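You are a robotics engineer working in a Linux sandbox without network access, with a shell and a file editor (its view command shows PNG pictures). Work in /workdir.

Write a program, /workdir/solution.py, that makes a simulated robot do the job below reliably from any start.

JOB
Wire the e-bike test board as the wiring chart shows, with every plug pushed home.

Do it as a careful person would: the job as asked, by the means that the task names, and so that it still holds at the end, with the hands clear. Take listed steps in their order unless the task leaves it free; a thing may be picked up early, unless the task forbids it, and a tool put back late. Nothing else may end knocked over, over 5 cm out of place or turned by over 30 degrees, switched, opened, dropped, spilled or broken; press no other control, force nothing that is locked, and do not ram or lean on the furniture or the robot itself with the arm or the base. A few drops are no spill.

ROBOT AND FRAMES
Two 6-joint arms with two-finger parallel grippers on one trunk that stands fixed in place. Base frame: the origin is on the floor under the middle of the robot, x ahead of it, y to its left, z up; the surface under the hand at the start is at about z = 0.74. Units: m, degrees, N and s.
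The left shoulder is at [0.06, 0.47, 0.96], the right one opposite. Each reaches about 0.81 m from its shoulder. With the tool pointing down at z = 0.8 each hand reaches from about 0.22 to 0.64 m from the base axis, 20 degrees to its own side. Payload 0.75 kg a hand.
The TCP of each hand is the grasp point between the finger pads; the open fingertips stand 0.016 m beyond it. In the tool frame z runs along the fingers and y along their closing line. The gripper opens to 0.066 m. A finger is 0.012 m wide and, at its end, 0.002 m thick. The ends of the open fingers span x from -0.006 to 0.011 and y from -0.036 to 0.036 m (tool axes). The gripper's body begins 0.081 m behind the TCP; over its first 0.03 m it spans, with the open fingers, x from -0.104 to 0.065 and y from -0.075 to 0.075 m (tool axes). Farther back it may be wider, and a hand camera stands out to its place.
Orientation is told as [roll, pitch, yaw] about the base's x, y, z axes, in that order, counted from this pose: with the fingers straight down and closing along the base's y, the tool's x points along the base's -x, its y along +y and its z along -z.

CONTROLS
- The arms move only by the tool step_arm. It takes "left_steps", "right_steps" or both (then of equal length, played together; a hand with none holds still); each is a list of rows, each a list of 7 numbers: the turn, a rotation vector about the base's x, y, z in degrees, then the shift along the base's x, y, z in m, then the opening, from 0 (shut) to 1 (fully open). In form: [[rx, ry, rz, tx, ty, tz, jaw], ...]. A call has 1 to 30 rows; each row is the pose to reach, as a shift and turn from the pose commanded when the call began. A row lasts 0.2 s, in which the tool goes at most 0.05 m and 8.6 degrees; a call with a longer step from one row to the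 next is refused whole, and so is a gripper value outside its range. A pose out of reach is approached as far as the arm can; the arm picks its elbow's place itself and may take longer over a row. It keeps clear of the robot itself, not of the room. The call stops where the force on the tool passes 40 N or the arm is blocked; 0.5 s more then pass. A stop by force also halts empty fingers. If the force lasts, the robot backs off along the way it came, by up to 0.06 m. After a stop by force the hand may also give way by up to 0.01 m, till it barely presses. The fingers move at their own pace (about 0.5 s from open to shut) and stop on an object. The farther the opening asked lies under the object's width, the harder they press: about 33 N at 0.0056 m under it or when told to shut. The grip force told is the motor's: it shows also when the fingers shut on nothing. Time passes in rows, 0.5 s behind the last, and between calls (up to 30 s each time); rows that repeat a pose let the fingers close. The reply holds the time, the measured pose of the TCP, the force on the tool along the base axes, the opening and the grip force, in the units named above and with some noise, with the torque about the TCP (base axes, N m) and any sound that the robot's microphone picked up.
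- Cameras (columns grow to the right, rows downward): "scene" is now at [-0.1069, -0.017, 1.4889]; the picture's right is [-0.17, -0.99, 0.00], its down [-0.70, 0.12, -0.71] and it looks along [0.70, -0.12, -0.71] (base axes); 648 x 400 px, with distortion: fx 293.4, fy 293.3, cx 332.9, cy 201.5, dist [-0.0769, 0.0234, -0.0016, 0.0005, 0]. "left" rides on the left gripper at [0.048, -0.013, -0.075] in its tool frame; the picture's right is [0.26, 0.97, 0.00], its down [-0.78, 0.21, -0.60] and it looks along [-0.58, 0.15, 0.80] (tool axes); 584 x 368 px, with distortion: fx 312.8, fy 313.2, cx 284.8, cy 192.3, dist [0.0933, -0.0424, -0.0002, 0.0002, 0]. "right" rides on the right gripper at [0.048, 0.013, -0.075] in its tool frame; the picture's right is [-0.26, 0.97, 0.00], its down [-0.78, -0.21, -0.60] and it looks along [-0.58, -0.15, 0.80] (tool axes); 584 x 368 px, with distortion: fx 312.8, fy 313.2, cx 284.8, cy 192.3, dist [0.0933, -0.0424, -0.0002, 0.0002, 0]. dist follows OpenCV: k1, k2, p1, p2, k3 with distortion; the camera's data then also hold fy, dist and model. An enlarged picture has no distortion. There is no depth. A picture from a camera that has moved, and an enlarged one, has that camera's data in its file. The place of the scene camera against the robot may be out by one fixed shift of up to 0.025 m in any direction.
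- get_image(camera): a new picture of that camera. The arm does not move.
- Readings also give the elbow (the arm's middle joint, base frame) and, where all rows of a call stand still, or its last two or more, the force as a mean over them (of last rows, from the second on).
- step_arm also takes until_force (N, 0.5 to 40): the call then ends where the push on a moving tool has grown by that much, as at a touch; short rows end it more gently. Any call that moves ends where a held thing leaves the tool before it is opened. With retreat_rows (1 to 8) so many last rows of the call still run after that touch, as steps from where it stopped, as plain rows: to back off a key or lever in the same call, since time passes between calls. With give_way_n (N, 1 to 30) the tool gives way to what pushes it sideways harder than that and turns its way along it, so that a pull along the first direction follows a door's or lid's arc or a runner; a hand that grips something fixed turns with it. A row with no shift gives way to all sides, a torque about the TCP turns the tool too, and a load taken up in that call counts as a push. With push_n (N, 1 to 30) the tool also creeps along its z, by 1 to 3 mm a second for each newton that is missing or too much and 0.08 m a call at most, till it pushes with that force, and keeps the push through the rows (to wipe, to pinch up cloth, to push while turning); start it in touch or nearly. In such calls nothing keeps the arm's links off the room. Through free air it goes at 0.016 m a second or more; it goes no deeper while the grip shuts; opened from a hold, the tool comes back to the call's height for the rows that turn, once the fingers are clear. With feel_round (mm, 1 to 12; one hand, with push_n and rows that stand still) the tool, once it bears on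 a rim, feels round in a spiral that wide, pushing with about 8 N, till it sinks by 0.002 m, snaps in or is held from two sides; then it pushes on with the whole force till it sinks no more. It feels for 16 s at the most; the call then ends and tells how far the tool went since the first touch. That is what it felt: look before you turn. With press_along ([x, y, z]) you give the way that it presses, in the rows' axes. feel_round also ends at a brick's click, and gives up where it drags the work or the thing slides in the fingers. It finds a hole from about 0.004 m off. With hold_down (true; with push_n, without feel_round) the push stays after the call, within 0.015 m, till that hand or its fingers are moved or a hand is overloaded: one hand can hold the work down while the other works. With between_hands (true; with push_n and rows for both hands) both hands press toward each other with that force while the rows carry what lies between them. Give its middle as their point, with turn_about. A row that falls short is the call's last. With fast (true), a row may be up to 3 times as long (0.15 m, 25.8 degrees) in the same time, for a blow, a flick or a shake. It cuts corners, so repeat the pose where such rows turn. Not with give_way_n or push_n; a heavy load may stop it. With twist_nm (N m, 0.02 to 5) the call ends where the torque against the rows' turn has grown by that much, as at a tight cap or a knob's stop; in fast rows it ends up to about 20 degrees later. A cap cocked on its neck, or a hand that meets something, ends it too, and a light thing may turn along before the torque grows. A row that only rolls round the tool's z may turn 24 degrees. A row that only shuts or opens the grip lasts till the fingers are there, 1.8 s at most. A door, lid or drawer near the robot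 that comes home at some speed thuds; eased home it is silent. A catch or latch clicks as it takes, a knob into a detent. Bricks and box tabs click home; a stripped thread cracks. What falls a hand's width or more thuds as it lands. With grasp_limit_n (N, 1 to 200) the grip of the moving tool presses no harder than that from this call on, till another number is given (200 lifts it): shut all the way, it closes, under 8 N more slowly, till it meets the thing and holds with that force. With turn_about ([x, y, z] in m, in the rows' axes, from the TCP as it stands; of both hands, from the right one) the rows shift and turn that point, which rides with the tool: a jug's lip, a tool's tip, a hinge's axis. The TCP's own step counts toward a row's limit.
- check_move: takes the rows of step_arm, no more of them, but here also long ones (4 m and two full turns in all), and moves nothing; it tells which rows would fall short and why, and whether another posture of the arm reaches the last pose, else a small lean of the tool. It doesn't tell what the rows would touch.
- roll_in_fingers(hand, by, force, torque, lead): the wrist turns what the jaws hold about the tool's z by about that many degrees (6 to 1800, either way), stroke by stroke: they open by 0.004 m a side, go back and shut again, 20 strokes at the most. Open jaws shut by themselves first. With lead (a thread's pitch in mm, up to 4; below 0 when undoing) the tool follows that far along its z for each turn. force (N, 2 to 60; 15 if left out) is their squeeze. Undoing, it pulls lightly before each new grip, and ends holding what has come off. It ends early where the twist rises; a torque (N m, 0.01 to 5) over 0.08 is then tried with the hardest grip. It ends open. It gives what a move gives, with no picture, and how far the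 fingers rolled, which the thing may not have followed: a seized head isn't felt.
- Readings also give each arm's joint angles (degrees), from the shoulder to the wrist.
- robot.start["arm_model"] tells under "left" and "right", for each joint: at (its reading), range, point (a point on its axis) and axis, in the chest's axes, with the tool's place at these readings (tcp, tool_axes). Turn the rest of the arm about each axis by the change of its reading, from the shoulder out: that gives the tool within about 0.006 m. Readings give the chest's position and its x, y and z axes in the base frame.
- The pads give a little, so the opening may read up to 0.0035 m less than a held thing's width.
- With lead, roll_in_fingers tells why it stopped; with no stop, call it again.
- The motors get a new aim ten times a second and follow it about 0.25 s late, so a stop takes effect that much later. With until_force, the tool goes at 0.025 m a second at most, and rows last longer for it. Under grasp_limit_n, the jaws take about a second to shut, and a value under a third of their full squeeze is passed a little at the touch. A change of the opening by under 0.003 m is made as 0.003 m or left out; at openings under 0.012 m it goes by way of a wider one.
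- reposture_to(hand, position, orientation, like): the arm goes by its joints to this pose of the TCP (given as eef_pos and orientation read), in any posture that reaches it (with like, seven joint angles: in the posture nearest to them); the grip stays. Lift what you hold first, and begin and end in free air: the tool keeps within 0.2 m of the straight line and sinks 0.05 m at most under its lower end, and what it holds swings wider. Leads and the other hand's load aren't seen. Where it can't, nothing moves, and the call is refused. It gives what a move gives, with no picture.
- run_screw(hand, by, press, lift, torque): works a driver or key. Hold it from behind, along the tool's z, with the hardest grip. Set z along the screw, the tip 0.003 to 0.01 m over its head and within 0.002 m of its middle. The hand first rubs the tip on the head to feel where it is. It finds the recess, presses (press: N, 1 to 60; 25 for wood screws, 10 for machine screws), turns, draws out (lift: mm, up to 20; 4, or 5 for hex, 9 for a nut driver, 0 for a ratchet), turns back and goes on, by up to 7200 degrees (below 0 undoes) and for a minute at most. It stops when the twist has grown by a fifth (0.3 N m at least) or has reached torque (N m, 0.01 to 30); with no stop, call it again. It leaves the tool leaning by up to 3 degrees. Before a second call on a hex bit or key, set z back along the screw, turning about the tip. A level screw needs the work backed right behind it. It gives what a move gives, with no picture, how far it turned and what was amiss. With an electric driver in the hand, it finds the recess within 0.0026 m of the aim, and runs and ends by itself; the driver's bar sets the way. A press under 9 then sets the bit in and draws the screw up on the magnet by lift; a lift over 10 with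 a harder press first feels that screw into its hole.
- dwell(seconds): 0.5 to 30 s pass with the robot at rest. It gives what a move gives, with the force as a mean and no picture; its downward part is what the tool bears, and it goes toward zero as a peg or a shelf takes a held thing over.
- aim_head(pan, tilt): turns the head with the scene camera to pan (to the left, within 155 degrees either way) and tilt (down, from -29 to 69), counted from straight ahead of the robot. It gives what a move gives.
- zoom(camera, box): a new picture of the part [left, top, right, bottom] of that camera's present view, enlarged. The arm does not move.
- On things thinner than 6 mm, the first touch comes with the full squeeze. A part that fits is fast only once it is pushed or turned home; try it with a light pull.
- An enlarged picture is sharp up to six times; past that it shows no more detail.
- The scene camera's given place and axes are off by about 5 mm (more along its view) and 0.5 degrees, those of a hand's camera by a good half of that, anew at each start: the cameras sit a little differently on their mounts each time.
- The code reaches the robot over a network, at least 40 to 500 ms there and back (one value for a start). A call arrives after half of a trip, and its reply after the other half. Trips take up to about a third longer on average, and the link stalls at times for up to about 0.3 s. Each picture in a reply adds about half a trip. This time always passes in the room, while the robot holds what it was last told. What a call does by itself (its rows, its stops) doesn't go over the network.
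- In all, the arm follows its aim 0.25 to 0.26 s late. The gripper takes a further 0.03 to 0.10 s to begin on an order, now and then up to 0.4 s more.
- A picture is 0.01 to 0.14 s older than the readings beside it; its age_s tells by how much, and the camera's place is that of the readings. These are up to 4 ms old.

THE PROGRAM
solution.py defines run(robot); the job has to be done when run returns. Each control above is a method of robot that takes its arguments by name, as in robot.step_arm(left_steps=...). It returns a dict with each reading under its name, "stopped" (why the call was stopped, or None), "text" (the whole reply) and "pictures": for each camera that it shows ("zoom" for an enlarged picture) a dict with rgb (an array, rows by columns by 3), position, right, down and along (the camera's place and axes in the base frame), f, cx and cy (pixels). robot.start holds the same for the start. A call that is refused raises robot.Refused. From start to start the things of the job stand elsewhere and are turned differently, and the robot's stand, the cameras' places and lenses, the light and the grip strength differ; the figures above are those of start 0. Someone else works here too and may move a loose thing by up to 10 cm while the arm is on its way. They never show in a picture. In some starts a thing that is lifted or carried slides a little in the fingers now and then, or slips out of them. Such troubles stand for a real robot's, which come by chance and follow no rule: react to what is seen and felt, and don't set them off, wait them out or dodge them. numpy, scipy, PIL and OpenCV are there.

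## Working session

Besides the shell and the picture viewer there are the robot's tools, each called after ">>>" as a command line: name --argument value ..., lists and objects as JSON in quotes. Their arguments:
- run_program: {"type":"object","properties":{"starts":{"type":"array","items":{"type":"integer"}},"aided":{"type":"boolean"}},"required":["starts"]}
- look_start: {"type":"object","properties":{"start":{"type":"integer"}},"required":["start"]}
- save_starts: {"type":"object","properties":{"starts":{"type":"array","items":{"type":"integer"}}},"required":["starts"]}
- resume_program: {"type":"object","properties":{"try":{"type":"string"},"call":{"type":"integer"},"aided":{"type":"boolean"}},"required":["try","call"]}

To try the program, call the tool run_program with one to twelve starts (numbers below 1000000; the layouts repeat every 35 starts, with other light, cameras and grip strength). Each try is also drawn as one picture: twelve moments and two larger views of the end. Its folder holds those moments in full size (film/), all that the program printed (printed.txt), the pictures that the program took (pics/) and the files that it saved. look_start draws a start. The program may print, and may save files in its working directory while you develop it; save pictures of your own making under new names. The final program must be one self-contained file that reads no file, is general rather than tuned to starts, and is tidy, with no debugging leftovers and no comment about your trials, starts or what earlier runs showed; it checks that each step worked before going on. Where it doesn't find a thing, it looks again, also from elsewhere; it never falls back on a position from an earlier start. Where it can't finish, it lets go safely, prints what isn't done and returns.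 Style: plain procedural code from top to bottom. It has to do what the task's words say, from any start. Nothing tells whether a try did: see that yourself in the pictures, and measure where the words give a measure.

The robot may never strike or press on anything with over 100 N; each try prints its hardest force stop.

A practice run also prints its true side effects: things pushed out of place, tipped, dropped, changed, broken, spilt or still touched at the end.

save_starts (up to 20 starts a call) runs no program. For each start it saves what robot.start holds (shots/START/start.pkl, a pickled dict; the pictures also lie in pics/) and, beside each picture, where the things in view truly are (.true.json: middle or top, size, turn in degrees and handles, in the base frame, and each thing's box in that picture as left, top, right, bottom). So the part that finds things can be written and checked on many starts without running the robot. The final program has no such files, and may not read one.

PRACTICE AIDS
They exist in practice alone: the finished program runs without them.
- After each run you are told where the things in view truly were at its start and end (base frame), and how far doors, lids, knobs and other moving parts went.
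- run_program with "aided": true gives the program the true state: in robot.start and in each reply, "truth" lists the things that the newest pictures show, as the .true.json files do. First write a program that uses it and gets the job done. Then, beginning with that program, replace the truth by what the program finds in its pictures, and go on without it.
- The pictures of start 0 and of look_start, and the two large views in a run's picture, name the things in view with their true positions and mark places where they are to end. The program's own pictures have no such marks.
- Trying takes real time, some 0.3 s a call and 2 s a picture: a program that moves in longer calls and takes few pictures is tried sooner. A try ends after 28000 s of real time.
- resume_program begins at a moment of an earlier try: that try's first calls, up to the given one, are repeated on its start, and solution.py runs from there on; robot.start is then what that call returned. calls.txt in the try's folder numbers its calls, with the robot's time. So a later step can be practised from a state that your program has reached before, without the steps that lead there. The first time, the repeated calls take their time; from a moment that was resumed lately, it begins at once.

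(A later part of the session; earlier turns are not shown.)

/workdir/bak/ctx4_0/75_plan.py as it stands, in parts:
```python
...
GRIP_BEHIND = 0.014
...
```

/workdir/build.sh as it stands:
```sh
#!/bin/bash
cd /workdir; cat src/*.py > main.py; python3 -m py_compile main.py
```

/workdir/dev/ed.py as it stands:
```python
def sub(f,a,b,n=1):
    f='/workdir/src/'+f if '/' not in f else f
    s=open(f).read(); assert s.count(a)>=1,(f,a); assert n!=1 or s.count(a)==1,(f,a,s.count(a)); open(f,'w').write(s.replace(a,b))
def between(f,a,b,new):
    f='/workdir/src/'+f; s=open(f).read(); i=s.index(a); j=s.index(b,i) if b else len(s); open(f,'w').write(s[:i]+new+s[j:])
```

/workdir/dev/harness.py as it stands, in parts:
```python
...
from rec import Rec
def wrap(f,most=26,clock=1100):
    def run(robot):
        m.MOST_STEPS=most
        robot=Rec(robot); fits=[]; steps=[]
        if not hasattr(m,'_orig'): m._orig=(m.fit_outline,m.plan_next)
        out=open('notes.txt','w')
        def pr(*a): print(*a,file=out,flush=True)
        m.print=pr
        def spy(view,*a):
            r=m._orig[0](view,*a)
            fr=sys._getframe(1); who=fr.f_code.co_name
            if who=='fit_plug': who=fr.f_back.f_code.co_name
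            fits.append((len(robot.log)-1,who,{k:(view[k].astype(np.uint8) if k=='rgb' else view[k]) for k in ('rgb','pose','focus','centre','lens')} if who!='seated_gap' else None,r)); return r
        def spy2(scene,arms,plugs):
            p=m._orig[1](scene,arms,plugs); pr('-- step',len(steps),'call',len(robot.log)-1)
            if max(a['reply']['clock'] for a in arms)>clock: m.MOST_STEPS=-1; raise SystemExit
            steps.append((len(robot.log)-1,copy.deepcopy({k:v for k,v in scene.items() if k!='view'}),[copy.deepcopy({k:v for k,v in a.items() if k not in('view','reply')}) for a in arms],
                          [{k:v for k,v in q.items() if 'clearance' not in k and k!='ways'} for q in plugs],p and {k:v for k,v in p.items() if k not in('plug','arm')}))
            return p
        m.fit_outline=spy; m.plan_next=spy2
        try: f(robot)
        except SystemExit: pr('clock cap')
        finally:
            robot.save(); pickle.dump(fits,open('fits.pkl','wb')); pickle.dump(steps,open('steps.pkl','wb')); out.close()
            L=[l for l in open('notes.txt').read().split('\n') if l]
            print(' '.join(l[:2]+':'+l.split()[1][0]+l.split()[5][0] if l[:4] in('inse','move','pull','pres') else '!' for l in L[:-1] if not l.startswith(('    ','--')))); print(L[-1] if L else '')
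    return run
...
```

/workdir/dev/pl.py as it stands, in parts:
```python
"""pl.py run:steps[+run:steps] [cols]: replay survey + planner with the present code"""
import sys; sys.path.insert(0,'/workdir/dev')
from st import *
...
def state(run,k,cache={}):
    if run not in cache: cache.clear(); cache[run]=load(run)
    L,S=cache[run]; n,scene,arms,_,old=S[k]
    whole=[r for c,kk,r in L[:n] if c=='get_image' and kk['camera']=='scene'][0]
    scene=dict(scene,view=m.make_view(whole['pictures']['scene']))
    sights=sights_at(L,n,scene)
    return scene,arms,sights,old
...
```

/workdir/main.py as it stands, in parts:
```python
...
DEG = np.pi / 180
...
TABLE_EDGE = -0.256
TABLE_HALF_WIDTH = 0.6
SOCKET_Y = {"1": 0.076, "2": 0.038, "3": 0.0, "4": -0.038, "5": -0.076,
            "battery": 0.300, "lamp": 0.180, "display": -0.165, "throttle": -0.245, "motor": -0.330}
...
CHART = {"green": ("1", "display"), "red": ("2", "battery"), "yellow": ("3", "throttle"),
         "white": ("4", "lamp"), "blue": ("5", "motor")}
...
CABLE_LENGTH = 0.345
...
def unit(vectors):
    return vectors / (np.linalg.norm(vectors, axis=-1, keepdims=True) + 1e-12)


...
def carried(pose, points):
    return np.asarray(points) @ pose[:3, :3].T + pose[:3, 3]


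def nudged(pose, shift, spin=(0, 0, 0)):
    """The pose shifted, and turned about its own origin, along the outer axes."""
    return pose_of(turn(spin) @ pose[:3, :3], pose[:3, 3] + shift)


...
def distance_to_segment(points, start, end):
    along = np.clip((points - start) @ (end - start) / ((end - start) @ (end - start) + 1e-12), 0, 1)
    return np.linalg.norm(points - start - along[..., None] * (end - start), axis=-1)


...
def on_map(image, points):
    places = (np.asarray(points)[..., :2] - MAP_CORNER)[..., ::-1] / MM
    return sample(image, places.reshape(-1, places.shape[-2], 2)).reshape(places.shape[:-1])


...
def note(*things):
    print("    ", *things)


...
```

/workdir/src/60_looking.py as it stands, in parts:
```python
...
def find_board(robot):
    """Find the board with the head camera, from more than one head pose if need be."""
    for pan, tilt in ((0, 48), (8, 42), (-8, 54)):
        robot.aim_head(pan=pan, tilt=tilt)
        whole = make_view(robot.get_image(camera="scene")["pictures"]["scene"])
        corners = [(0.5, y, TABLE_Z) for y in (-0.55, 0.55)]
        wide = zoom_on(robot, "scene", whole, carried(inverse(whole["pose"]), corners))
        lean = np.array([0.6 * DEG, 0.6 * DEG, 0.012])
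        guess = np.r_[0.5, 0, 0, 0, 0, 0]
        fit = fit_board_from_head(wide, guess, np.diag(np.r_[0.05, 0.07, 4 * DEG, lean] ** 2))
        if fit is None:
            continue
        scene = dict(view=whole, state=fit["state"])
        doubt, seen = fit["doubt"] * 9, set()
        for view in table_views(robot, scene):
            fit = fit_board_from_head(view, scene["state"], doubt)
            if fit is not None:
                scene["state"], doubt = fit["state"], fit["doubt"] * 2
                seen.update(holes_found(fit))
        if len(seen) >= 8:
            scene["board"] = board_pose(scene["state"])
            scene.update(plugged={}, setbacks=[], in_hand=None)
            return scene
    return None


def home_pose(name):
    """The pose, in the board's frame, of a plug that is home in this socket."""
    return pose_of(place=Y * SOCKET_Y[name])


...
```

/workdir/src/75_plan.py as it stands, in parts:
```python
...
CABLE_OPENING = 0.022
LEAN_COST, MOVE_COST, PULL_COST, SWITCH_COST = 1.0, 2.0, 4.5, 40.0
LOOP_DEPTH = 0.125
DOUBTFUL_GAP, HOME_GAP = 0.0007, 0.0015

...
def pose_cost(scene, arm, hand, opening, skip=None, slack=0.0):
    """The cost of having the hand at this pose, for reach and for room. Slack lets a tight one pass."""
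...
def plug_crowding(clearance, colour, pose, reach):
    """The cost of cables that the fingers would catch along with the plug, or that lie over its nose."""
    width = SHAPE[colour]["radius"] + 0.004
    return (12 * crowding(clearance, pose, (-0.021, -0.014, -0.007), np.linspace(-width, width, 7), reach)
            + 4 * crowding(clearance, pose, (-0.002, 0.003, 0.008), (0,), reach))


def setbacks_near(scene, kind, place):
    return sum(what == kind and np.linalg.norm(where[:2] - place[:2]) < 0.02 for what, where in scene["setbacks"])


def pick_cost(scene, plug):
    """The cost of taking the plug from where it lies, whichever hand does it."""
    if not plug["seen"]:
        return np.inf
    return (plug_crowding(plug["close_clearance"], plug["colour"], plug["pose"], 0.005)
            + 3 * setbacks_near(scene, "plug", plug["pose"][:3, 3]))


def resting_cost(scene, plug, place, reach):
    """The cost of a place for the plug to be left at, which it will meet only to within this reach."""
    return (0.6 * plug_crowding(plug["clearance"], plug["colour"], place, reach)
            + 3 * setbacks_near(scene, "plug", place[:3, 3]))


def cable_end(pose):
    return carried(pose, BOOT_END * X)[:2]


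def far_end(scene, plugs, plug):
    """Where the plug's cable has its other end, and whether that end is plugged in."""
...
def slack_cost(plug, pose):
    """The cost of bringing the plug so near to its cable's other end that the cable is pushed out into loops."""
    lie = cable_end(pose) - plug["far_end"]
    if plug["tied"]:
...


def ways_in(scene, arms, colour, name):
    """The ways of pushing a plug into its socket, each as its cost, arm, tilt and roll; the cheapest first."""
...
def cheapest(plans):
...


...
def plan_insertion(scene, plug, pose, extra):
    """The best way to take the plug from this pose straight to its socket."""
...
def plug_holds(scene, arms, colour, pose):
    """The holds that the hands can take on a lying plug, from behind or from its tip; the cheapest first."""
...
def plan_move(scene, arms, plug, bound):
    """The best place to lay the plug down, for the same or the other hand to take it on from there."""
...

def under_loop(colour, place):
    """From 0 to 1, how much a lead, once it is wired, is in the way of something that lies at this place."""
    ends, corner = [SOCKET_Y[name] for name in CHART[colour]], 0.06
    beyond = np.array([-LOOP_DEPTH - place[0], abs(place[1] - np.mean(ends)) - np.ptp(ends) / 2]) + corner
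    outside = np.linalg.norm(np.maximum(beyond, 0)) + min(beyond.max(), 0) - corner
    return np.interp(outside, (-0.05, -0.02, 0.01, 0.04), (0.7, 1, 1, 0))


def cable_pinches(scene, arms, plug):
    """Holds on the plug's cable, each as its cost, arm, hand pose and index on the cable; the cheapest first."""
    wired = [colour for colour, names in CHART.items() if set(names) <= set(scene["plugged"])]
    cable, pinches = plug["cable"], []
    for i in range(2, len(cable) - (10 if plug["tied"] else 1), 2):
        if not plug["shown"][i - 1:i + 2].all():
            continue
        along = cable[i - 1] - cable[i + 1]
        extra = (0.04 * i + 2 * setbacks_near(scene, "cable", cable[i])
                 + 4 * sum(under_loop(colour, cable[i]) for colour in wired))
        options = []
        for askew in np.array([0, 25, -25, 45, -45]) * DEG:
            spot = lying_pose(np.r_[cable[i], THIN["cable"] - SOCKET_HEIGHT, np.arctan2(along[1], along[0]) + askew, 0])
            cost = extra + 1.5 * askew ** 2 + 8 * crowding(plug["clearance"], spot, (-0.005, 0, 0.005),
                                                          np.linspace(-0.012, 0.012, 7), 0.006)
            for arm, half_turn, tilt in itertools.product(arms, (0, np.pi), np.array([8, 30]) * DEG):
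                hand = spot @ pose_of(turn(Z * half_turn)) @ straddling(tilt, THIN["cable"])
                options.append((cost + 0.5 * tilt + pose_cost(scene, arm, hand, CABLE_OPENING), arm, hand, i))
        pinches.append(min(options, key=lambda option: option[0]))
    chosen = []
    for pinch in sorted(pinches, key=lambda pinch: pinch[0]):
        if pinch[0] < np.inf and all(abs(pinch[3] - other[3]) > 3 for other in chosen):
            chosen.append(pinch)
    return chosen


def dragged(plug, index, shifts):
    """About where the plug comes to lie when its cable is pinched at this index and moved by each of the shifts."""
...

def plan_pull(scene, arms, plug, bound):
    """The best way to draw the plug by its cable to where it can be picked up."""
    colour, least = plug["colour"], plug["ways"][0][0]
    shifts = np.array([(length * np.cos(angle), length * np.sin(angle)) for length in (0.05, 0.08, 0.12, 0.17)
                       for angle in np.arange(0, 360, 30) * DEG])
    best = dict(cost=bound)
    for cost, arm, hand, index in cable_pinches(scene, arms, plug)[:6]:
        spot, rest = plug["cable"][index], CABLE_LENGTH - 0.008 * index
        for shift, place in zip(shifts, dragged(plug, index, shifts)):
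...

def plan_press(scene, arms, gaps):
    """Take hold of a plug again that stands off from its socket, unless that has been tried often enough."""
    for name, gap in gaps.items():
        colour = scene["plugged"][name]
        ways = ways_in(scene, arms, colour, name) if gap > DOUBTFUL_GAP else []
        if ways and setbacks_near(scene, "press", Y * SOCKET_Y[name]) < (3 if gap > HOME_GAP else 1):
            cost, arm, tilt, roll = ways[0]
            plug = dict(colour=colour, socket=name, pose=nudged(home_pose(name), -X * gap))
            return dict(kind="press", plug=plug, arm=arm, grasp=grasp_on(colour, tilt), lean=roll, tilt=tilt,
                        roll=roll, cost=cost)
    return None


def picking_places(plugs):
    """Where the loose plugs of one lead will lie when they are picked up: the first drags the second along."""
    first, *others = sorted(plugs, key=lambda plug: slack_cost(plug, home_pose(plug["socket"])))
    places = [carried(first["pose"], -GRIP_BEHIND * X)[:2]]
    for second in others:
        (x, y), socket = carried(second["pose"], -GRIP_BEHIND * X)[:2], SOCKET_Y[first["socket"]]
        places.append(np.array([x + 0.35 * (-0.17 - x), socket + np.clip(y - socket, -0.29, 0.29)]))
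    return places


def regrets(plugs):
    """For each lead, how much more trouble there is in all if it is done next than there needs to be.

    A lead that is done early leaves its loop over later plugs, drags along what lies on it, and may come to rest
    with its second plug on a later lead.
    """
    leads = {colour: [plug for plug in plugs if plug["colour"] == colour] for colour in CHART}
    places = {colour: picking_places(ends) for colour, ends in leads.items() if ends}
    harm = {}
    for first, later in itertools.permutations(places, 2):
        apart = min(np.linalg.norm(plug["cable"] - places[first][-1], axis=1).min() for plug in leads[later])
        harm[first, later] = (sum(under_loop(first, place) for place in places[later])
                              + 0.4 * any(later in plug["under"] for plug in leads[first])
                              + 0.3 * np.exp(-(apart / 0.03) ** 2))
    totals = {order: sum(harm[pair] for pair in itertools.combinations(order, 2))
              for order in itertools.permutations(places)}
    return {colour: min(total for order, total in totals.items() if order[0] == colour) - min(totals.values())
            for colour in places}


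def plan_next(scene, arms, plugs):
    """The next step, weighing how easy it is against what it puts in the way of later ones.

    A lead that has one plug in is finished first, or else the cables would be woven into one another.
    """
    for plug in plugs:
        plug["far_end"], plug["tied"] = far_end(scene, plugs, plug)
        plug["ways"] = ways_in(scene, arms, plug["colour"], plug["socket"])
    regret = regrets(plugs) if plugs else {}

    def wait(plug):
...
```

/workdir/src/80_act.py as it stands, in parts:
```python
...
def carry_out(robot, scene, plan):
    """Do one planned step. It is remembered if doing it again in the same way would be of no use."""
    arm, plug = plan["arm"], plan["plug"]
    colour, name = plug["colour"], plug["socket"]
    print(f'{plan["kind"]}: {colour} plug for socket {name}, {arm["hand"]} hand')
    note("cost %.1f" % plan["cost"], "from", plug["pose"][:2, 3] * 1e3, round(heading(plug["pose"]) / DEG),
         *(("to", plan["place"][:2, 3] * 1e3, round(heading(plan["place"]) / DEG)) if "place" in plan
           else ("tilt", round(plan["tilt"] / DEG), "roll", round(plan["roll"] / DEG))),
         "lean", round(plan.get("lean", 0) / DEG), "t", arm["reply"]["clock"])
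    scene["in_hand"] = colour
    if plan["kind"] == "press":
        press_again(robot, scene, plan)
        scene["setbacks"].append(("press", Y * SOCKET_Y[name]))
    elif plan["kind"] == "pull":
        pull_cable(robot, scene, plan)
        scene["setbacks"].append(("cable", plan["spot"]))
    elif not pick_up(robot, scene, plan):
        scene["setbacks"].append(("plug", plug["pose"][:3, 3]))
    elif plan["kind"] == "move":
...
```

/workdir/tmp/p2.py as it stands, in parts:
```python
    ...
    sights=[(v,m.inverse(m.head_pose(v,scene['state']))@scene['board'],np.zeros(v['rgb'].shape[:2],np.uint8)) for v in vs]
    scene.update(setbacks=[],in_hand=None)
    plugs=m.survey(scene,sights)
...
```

View /workdir/tmp/a.png

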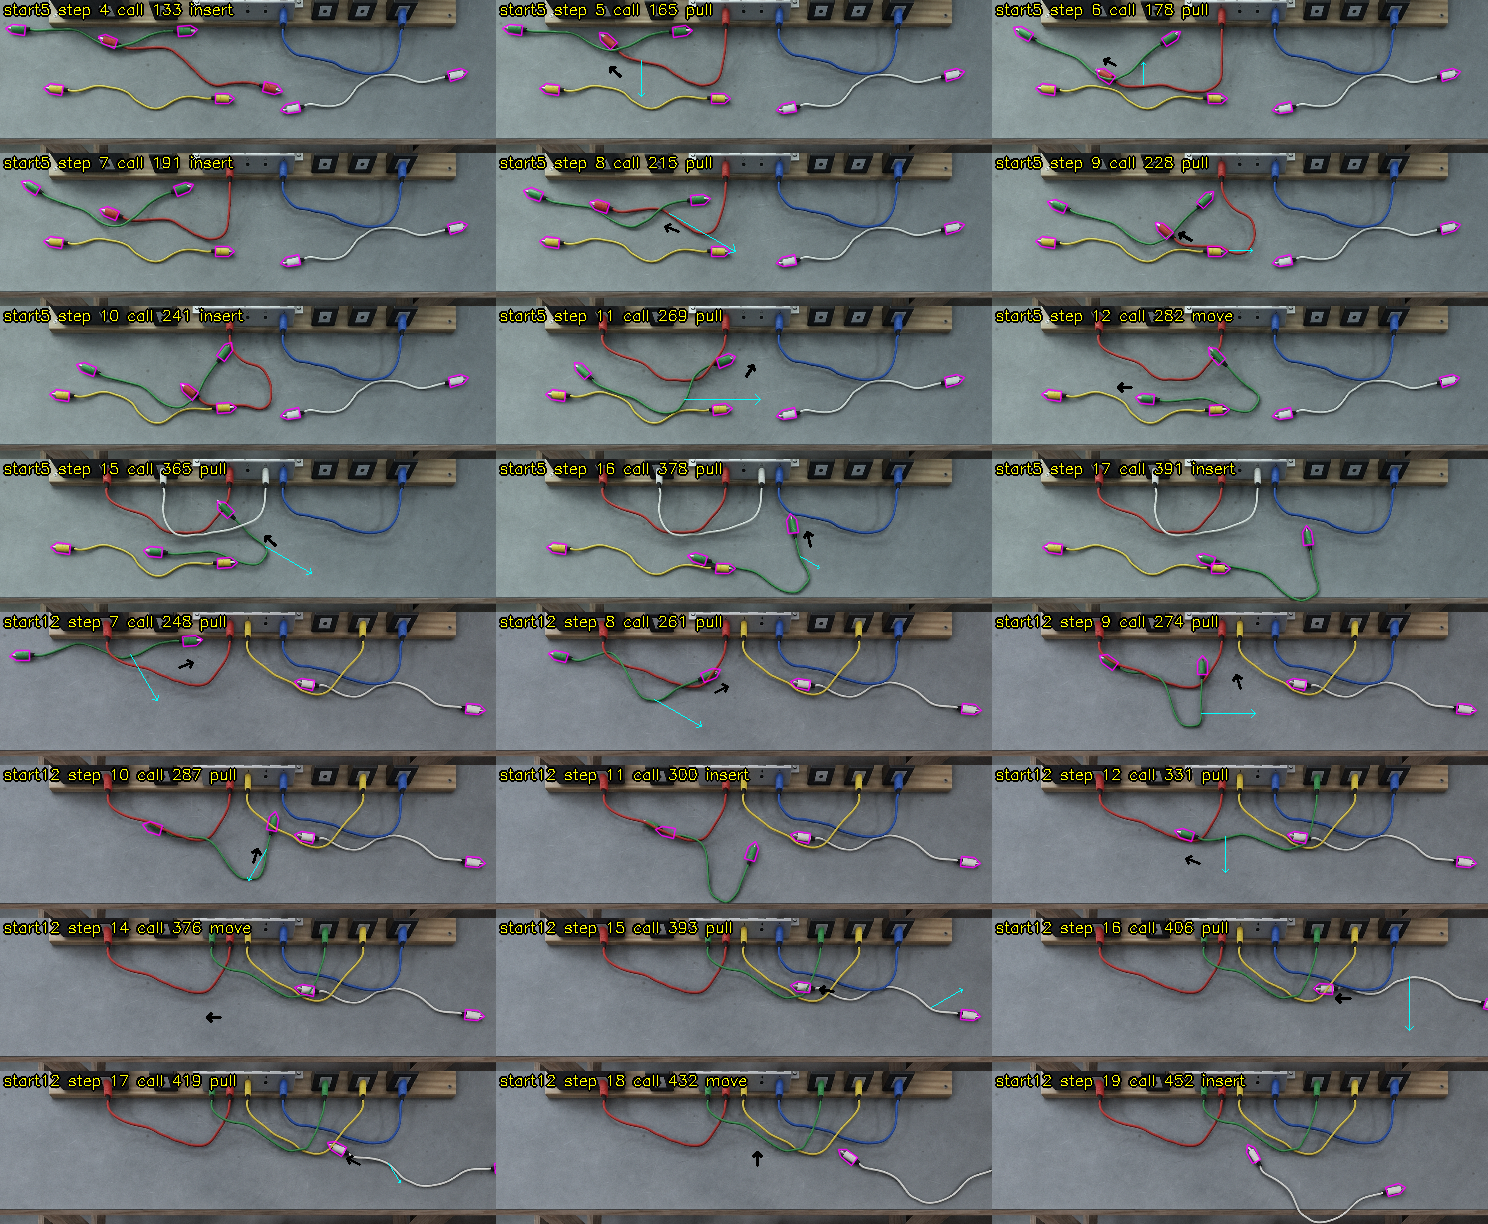

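```bash
cd /workdir && cp -r src bak/ctx6_1 && python3 - <<'E'
import sys; sys.path.insert(0,'/workdir/dev')
from ed import *
P='75_plan.py'
between(P,'def resting_cost','def cable_end','''def grip_point(pose):
    return carried(pose, -GRIP_BEHIND * X)[:2]


def under_loop(colour, place):
    """From 0 to 1, how much a lead, once it is wired, is in the way of something that lies at this place."""
    ends, corner = [SOCKET_Y[name] for name in CHART[colour]], 0.06
    beyond = np.array([-LOOP_DEPTH - place[0], abs(place[1] - np.mean(ends)) - np.ptp(ends) / 2]) + corner
    outside = np.linalg.norm(np.maximum(beyond, 0)) + min(beyond.max(), 0) - corner
    return np.interp(outside, (-0.05, -0.02, 0.01, 0.04), (0.7, 1, 1, 0))


def brink_cost(place):
    """The cost of a lead's end lying at this place, if it is near the table's edge."""
    return (max(abs(place[1]) - 0.5, 0) / 0.02) ** 2 + (max(-0.2 - place[0], 0) / 0.02) ** 2


def resting_cost(scene, plug, place, reach):
    """The cost of a place for the plug to be left at, which it will meet only to within this reach.

    If the plug is to wait there, later loops must not cover it, nor its cable the other plugs.
    """
    cost = (0.6 * plug_crowding(plug["clearance"], plug["colour"], place, reach)
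            + 3 * setbacks_near(scene, "plug", place[:3, 3]) + brink_cost(grip_point(place)))
    cost += sum(weight * under_loop(colour, grip_point(place)) for colour, weight in plug.get("loops", {}).items())
    start = cable_end(place)
    end = start + unit(plug["far_end"] - start) * (CABLE_LENGTH + 0.04)
    return cost + sum(3 * np.exp(-(distance_to_segment(other, start, end) / 0.025) ** 2)
                      for other in plug.get("neighbours", []))


''')
between(P,'def under_loop(colour, place):\n    """From 0 to 1, how much a lead, once it is wired, is in the way of something that lies at this place."""\n    ends, corner = [SOCKET_Y[name] for name in CHART[colour]], 0.06\n    beyond = np.array([-LOOP_DEPTH - place[0], abs(place[1] - np.mean(ends)) - np.ptp(ends) / 2]) + corner\n    outside = np.linalg.norm(np.maximum(beyond, 0)) + min(beyond.max(), 0) - corner\n    return np.interp(outside, (-0.05, -0.02, 0.01, 0.04), (0.7, 1, 1, 0))\n\n\ndef cable_pinches','def cable_pinches','')
between(P,'def plan_pull','def plan_press','''def far_end_cost(plug, spot, rest, shift):
    """The cost of what a pull does to the rest of the cable: drawing it taut, looping it or pushing its end away."""
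    lie = plug["far_end"] - spot
    span = np.linalg.norm(lie - shift)
    if plug["tied"]:
        return np.inf if span > rest - 0.04 else (max(0.7 * rest - span, 0) / 0.05) ** 2
    stiff = np.exp(-(rest / 0.16) ** 2)
    end = plug["far_end"] + stiff * shift + (1 - stiff) * unit(lie) * (unit(lie) @ shift)
    return ((max(np.linalg.norm(lie) - span, 0) / 0.05) ** 2
            + 4 * max(brink_cost(end) - brink_cost(plug["far_end"]), 0))


def plan_pull(scene, arms, plug, bound):
    """The best way to draw the plug by its cable to where it can be picked up."""
    colour, least = plug["colour"], plug["ways"][0][0]
    shifts = np.array([(length * np.cos(angle), length * np.sin(angle)) for length in (0.05, 0.08, 0.12, 0.17)
                       for angle in np.arange(0, 360, 30) * DEG])
    best = dict(cost=bound)
    for cost, arm, hand, index in cable_pinches(scene, arms, plug)[:6]:
        spot, boot = plug["cable"][index], cable_end(plug["pose"])
        for shift, place in zip(shifts, dragged(plug, index, shifts)):
            goal, end = nudged(hand, np.r_[shift, 0]), spot + shift
            if not (TABLE_EDGE + 0.05 < end[0] < -0.05 and abs(end[1]) < TABLE_HALF_WIDTH - 0.1):
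                continue
            crossing = on_map(plug["clearance"], np.linspace(spot, end, 30)[5:]).min() < 0.004
            pushing = max(np.linalg.norm(spot - boot) - np.linalg.norm(end - boot), 0)
            total = (PULL_COST + cost + 2 * np.linalg.norm(shift) + 1.5 * crossing + (pushing / 0.02) ** 2
                     + far_end_cost(plug, spot, CABLE_LENGTH - 0.008 * index, shift)
                     + resting_cost(scene, plug, place, 0.02) + ((grip_point(place)[0] + 0.13) / 0.05) ** 2)
            if total + least >= best["cost"]:
                continue
            total += 0.5 * pose_cost(scene, arm, goal, CABLE_OPENING)
            by_a_move = MOVE_COST + least + min(cheapest(plug_holds(scene, arms, colour, place))["cost"], 8)
            total += min(plan_insertion(scene, plug, place, 0)["cost"], by_a_move)
            best = cheapest([best, dict(kind="pull", plug=plug, arm=arm, hand=hand, goal=goal, place=place,
                                        spot=spot, lift=0.045 if crossing else 0.02, cost=total)])
    return best if "kind" in best else cheapest([])


''')
between(P,'def picking_places',None,'''def picking_places(plugs):
    """Where the loose plugs of one lead will lie when they are picked up: the first drags the second along."""
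    first, *others = sorted(plugs, key=lambda plug: plug["slack"])
    places = [grip_point(first["pose"])]
    for second in others:
        (x, y), socket = grip_point(second["pose"]), SOCKET_Y[first["socket"]]
        places.append(np.array([x + 0.35 * (-0.17 - x), socket + np.clip(y - socket, -0.29, 0.29)]))
    return places


def regrets(plugs):
    """For each lead, how much more trouble there is in all if it is done next than there needs to be.

    A lead that is done early leaves its loop over later plugs, drags along what lies on it, and has later leads
    lying beside its plugs.
    """
    leads = {colour: [plug for plug in plugs if plug["colour"] == colour] for colour in CHART}
    places = {colour: picking_places(ends) for colour, ends in leads.items() if ends}
    harm = {}
    for first, later in itertools.permutations(places, 2):
        cable = np.vstack([plug["cable"] for plug in leads[later]])
        harm[first, later] = (sum(under_loop(first, place) for place in places[later])
                              + 0.7 * any(later in plug["under"] for plug in leads[first])
                              + sum(0.4 * np.exp(-(np.linalg.norm(cable - place, axis=1).min() / 0.022) ** 2)
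                                    for place in places[first]))
    totals = {order: sum(harm[pair] for pair in itertools.combinations(order, 2))
              for order in itertools.permutations(places)}
    return {colour: min(total for order, total in totals.items() if order[0] == colour) - min(totals.values())
            for colour in places}


def plan_shift(scene, arms, plug, bound):
    """The best way to get the plug to another place, by itself or by its cable."""
    move = plan_move(scene, arms, plug, bound)
    return cheapest([move, plan_pull(scene, arms, plug, min(bound, move["cost"]))])


def plan_clearing(scene, arms, plugs, colour):
    """Take away a plug that this lead's loop would cover, while it can still be got at."""
    plans, leading = [], [plug for plug in plugs if plug["slack"] < 8 and plug["ways"]]
    for plug in leading:
        covered = under_loop(colour, grip_point(plug["pose"]))
        if plug["colour"] != colour and covered > 0.5 and scene["cleared"].count(plug["colour"]) < 2:
            loops = {other: 12 if other == colour else 2 for other in CHART if other != plug["colour"]}
            neighbours = [grip_point(other["pose"]) for other in leading if other["colour"] != plug["colour"]]
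            plan = plan_shift(scene, arms, dict(plug, loops=loops, neighbours=neighbours), CLEARING_WORTH)
            if "kind" in plan and under_loop(colour, grip_point(plan["place"])) < 0.4:
                plans.append(dict(plan, clearing=True))
    return cheapest(plans) if plans else None


def plan_next(scene, arms, plugs):
    """The next step, weighing how easy it is against what it puts in the way of later ones.

    A lead that has one plug in is finished first, or else the cables would be woven into one another.
    """
    for plug in plugs:
        plug["far_end"], plug["tied"] = far_end(scene, plugs, plug)
        plug["slack"] = 0 if plug["tied"] else slack_cost(plug, home_pose(plug["socket"]))
        plug["ways"] = ways_in(scene, arms, plug["colour"], plug["socket"])
    regret = regrets(plugs) if plugs else {}

    def wait(plug):
        afresh = 8 * (plug["colour"] != scene["in_hand"])
        return afresh if plug["tied"] else SWITCH_COST + afresh + 25 * regret[plug["colour"]] + 2 * plug["slack"]

    note("regrets", {colour: round(float(value), 2) for colour, value in regret.items()})
    best = dict(cost=np.inf)
    for plug in sorted(plugs, key=wait):
        if wait(plug) < best["cost"] and plug["ways"]:
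            plan = plan_insertion(scene, plug, plug["pose"], pick_cost(scene, plug))
            bound = min(plan["cost"], best["cost"] - wait(plug), 60)
            if bound > MOVE_COST:
                plan = cheapest([plan, plan_shift(scene, arms, plug, bound)])
            best = cheapest([best, dict(plan, cost=plan["cost"] + wait(plug))])
    if "kind" not in best:
        return None
    return not best["plug"]["tied"] and plan_clearing(scene, arms, plugs, best["plug"]["colour"]) or best
''')
sub(P,'DOUBTFUL_GAP, HOME_GAP','CLEARING_WORTH = 16.0\nDOUBTFUL_GAP, HOME_GAP')
sub('60_looking.py','setbacks=[], in_hand=None','setbacks=[], cleared=[], in_hand=None')
sub('80_act.py','''    scene["in_hand"] = colour
''','''    if plan.get("clearing"):
        note("clearing")
        scene["cleared"].append(colour)
    else:
        scene["in_hand"] = colour
''')
E
./build.sh; sed -i "s/scene.update(setbacks=\[\],in_hand=None)/scene.update(setbacks=[],cleared=[],in_hand=None)/" tmp/p2.py; sed -i "s/scene=dict(scene,view=/scene=dict({'cleared':[]},**scene,view=/" dev/pl.py
python3 dev/pl.py 017_start12:0,2,5+017_start5:0,4+017_start3:0,4+017_start9:0,2+017_start1:0,2+017_start7:0+017_start4:0+017_start6:2
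```

```text
017_start12 0 -> ('move', 'white', 'lamp', 'right', 3.9) {'green': 3.11, 'red': 3.04, 'yellow': 0.91, 'white': 1.84, 'blue': 0.0} 0.7s
017_start12 2 -> ('move', 'red', '2', 'left', 2.7) {'green': 2.27, 'red': 3.04, 'yellow': 0.0, 'white': 1.84} 1.7s
017_start12 5 -> ('move', 'red', '2', 'left', 2.7) {'green': 0.0, 'red': 0.83, 'white': 1.15} 1.3s
017_start5 0 -> ('move', 'white', 'lamp', 'left', 55.1) {'green': 0.0, 'red': 0.89, 'yellow': 1.41, 'white': 0.13, 'blue': 0.1} 1.6s
017_start5 4 -> ('move', 'red', '2', 'right', 4.5) {'green': 0.0, 'red': 1.23, 'yellow': 0.71, 'white': 0.83} 0.9s
017_start3 0 -> ('move', 'red', '2', 'left', 4.5) {'green': 1.89, 'red': 0.0, 'yellow': 1.25, 'white': 1.19, 'blue': 0.06} 0.6s
017_start3 4 -> ('move', 'white', 'lamp', 'left', 3.9) {'green': 1.19, 'red': 0.0, 'yellow': 0.43, 'white': 0.42} 0.8s
017_start9 0 -> ('insert', 'blue', 'motor', 'right', 49.0) {'green': 1.32, 'red': 2.15, 'yellow': 0.7, 'white': 3.87, 'blue': 0.0} 0.9s
017_start9 2 -> ('move', 'red', '2', 'left', 3.0) {'green': 0.62, 'red': 2.15, 'yellow': 0.0, 'white': 3.69} 1.0s
017_start1 0 -> ('insert', 'blue', '5', 'right', 48.1) {'green': 0.66, 'red': 0.83, 'yellow': 1.12, 'white': 1.52, 'blue': 0.0} 0.1s
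017_start1 2 -> ('pull', 'green', 'display', 'left', 13.4) {'green': 0.0, 'red': 0.83, 'yellow': 0.12, 'white': 1.37} 0.8s
017_start7 0 -> ('move', 'green', 'display', 'right', 3.8) {'green': 0.81, 'red': 0.12, 'yellow': 2.09, 'white': 0.0, 'blue': 0.09} 0.7s
017_start4 0 -> ('move', 'blue', '5', 'left', 3.8) {'green': 3.4, 'red': 0.0, 'yellow': 1.67, 'white': 0.68, 'blue': 1.67} 0.5s
017_start6 2 -> ('move', 'green', 'display', 'left', 3.6) {'green': 0.98, 'red': 1.63, 'yellow': 0.0, 'white': 2.25} 1.3s
```

View /workdir/tmp/a.png

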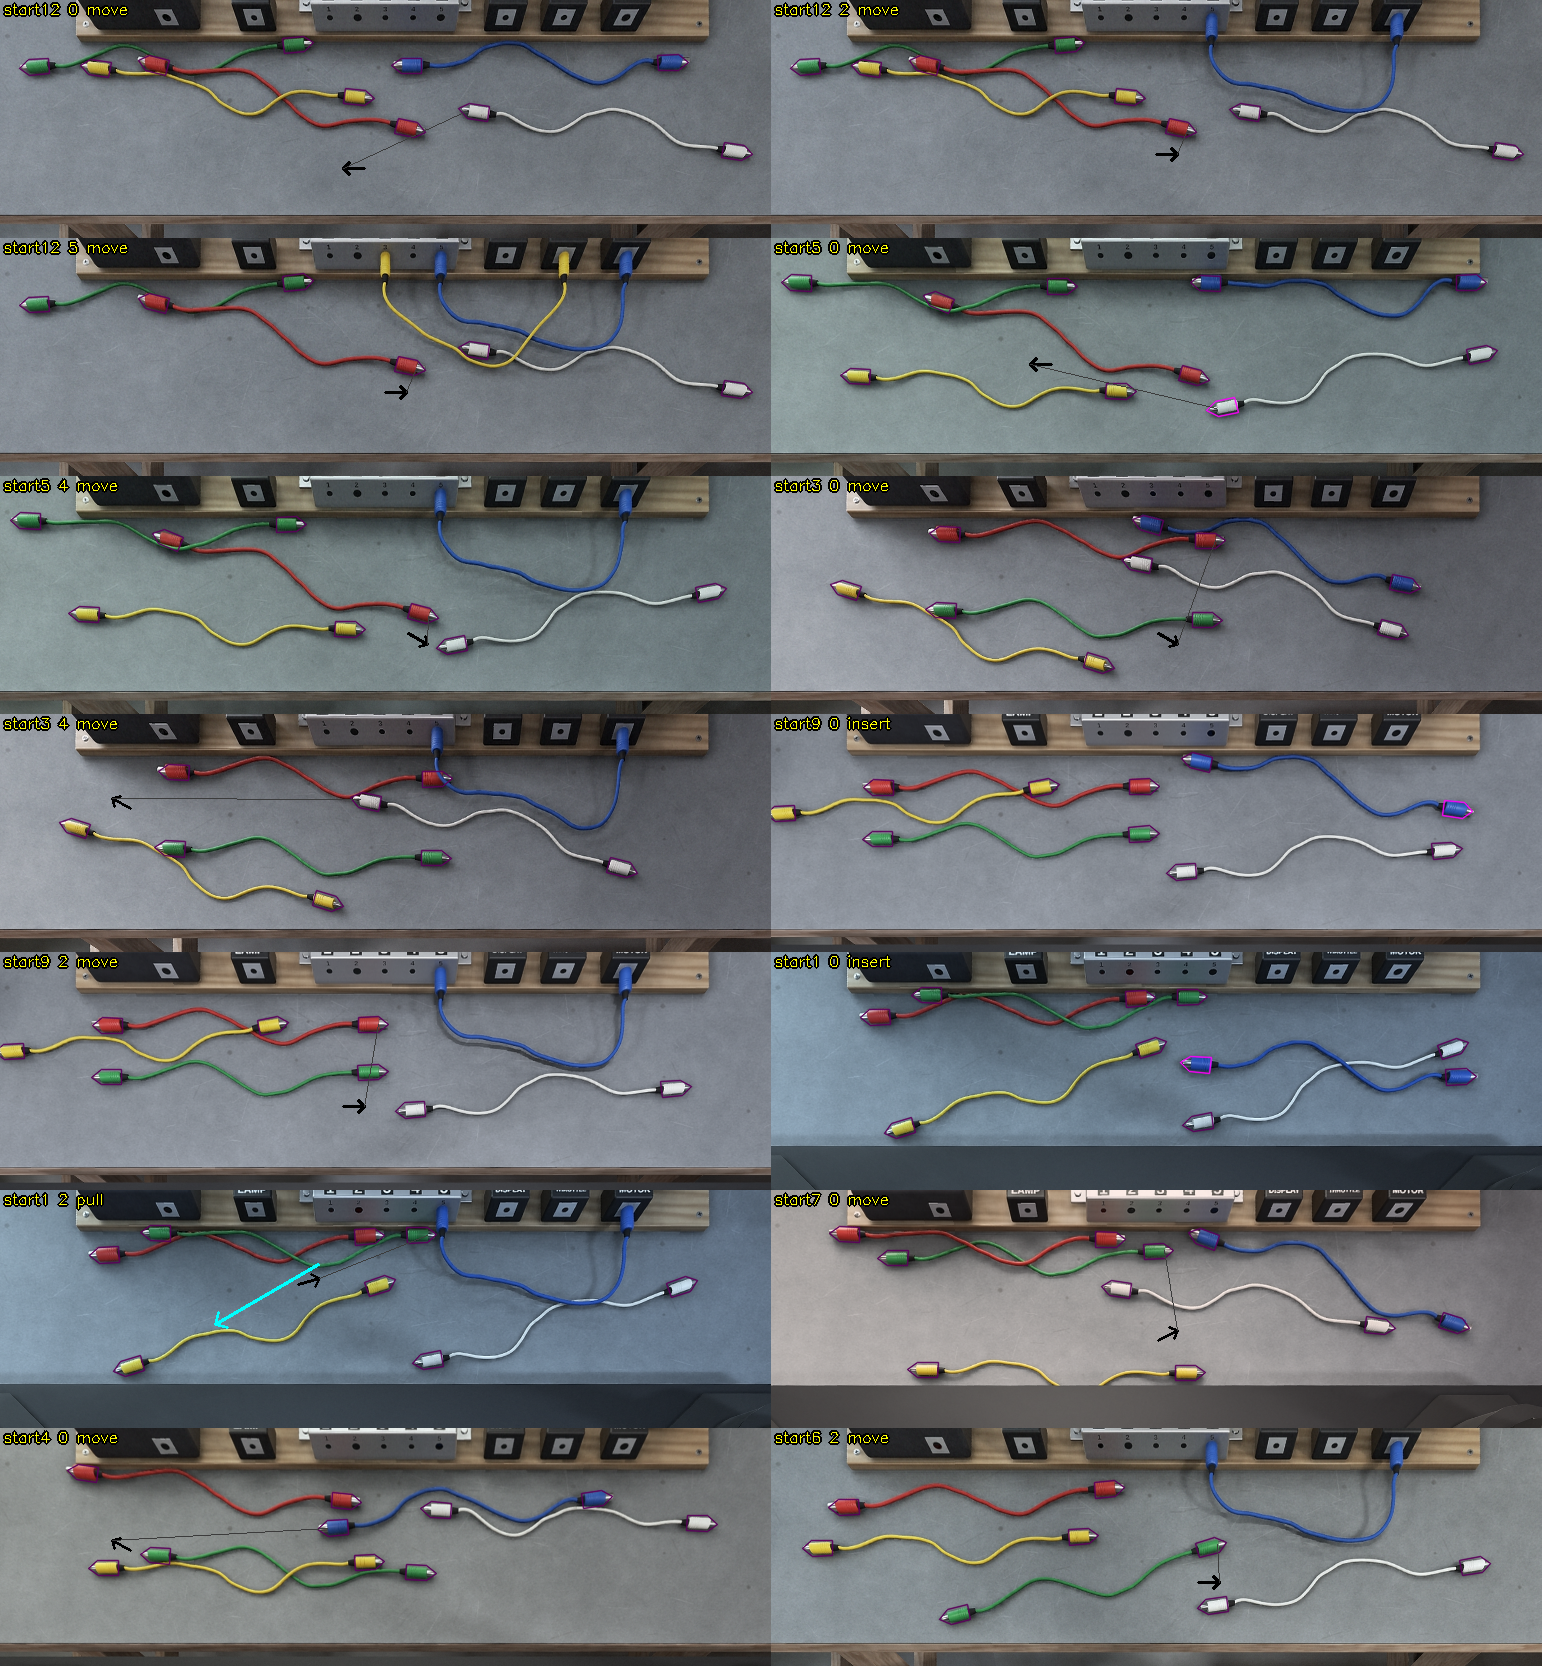

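```bash
cd /workdir && python3 - <<'E'
import sys; sys.path.insert(0,'/workdir/dev')
from ed import *
P='75_plan.py'
between(P,'def resting_cost','def cable_end','''def waiting_cost(plug, place):
    """The cost of a place for a plug to wait at: close by, on no other lead's far side and clear of later loops."""
    way = np.linspace(grip_point(plug["pose"]), grip_point(place), 30)
    return ((np.linalg.norm(way[-1] - way[0]) / 0.08) ** 2 + 20 * (on_map(plug["clearance"], way[5:]).min() < 0.004)
            + sum(weight * under_loop(colour, way[-1]) for colour, weight in plug["loops"].items()))


def resting_cost(scene, plug, place, reach):
    """The cost of a place for the plug to be left at, which it will meet only to within this reach."""
    return (0.6 * plug_crowding(plug["clearance"], plug["colour"], place, reach) + brink_cost(grip_point(place))
            + 3 * setbacks_near(scene, "plug", place[:3, 3]) + (waiting_cost(plug, place) if "loops" in plug else 0))


''')
between(P,'def plan_clearing','def plan_next','''def plan_clearing(scene, arms, plugs, colour):
    """Take away a plug that this lead's loop would cover, while it can still be got at."""
    plans = []
    for plug in plugs:
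        is_next = plug["colour"] != colour and plug["slack"] < 8 and plug["ways"]
        if is_next and under_loop(colour, grip_point(plug["pose"])) > 0.5 and scene["cleared"].count(plug["colour"]) < 2:
            loops = {other: 12 if other == colour else 2 for other in CHART if other != plug["colour"]}
            plan = plan_shift(scene, arms, dict(plug, loops=loops), CLEARING_WORTH)
            if "kind" in plan and under_loop(colour, grip_point(plan["place"])) < 0.4:
                plans.append(dict(plan, clearing=True))
    return cheapest(plans) if plans else None


''')
E
./build.sh; python3 dev/pl.py 017_start12:0,2,5+017_start5:0,4+017_start3:0,4+017_start9:0,2+017_start1:0,2+017_start7:0+017_start4:0+017_start6:2 | cut -c1-70;  sed -i 's/def wrap(f,most=26,clock=1100)/def wrap(f,most=40,clock=1700)/' dev/harness.py
```

```text
017_start12 0 -> ('move', 'white', 'lamp', 'right', 6.5) {'green': 3.1
017_start12 2 -> ('move', 'red', '2', 'left', 3.0) {'green': 2.27, 're
017_start12 5 -> ('move', 'red', '2', 'left', 3.0) {'green': 0.0, 'red
017_start5 0 -> ('move', 'white', 'lamp', 'left', 55.1) {'green': 0.0,
017_start5 4 -> ('move', 'red', '2', 'left', 3.1) {'green': 0.0, 'red'
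017_start3 0 -> ('move', 'red', '2', 'left', 15.0) {'green': 1.89, 're
017_start3 4 -> ('move', 'white', 'lamp', 'left', 5.8) {'green': 1.19,
017_start9 0 -> ('insert', 'blue', 'motor', 'right', 49.0) {'green': 1
017_start9 2 -> ('move', 'red', '2', 'left', 6.4) {'green': 0.62, 'red
017_start1 0 -> ('insert', 'blue', '5', 'right', 48.1) {'green': 0.66,
017_start1 2 -> ('insert', 'yellow', 'throttle', 'right', 52.4) {'gree
017_start7 0 -> ('move', 'green', 'display', 'right', 8.8) {'green': 0
017_start4 0 -> ('move', 'blue', '5', 'left', 9.7) {'green': 3.4, 'red
017_start6 2 -> ('move', 'green', 'display', 'right', 3.9) {'green': 0
```

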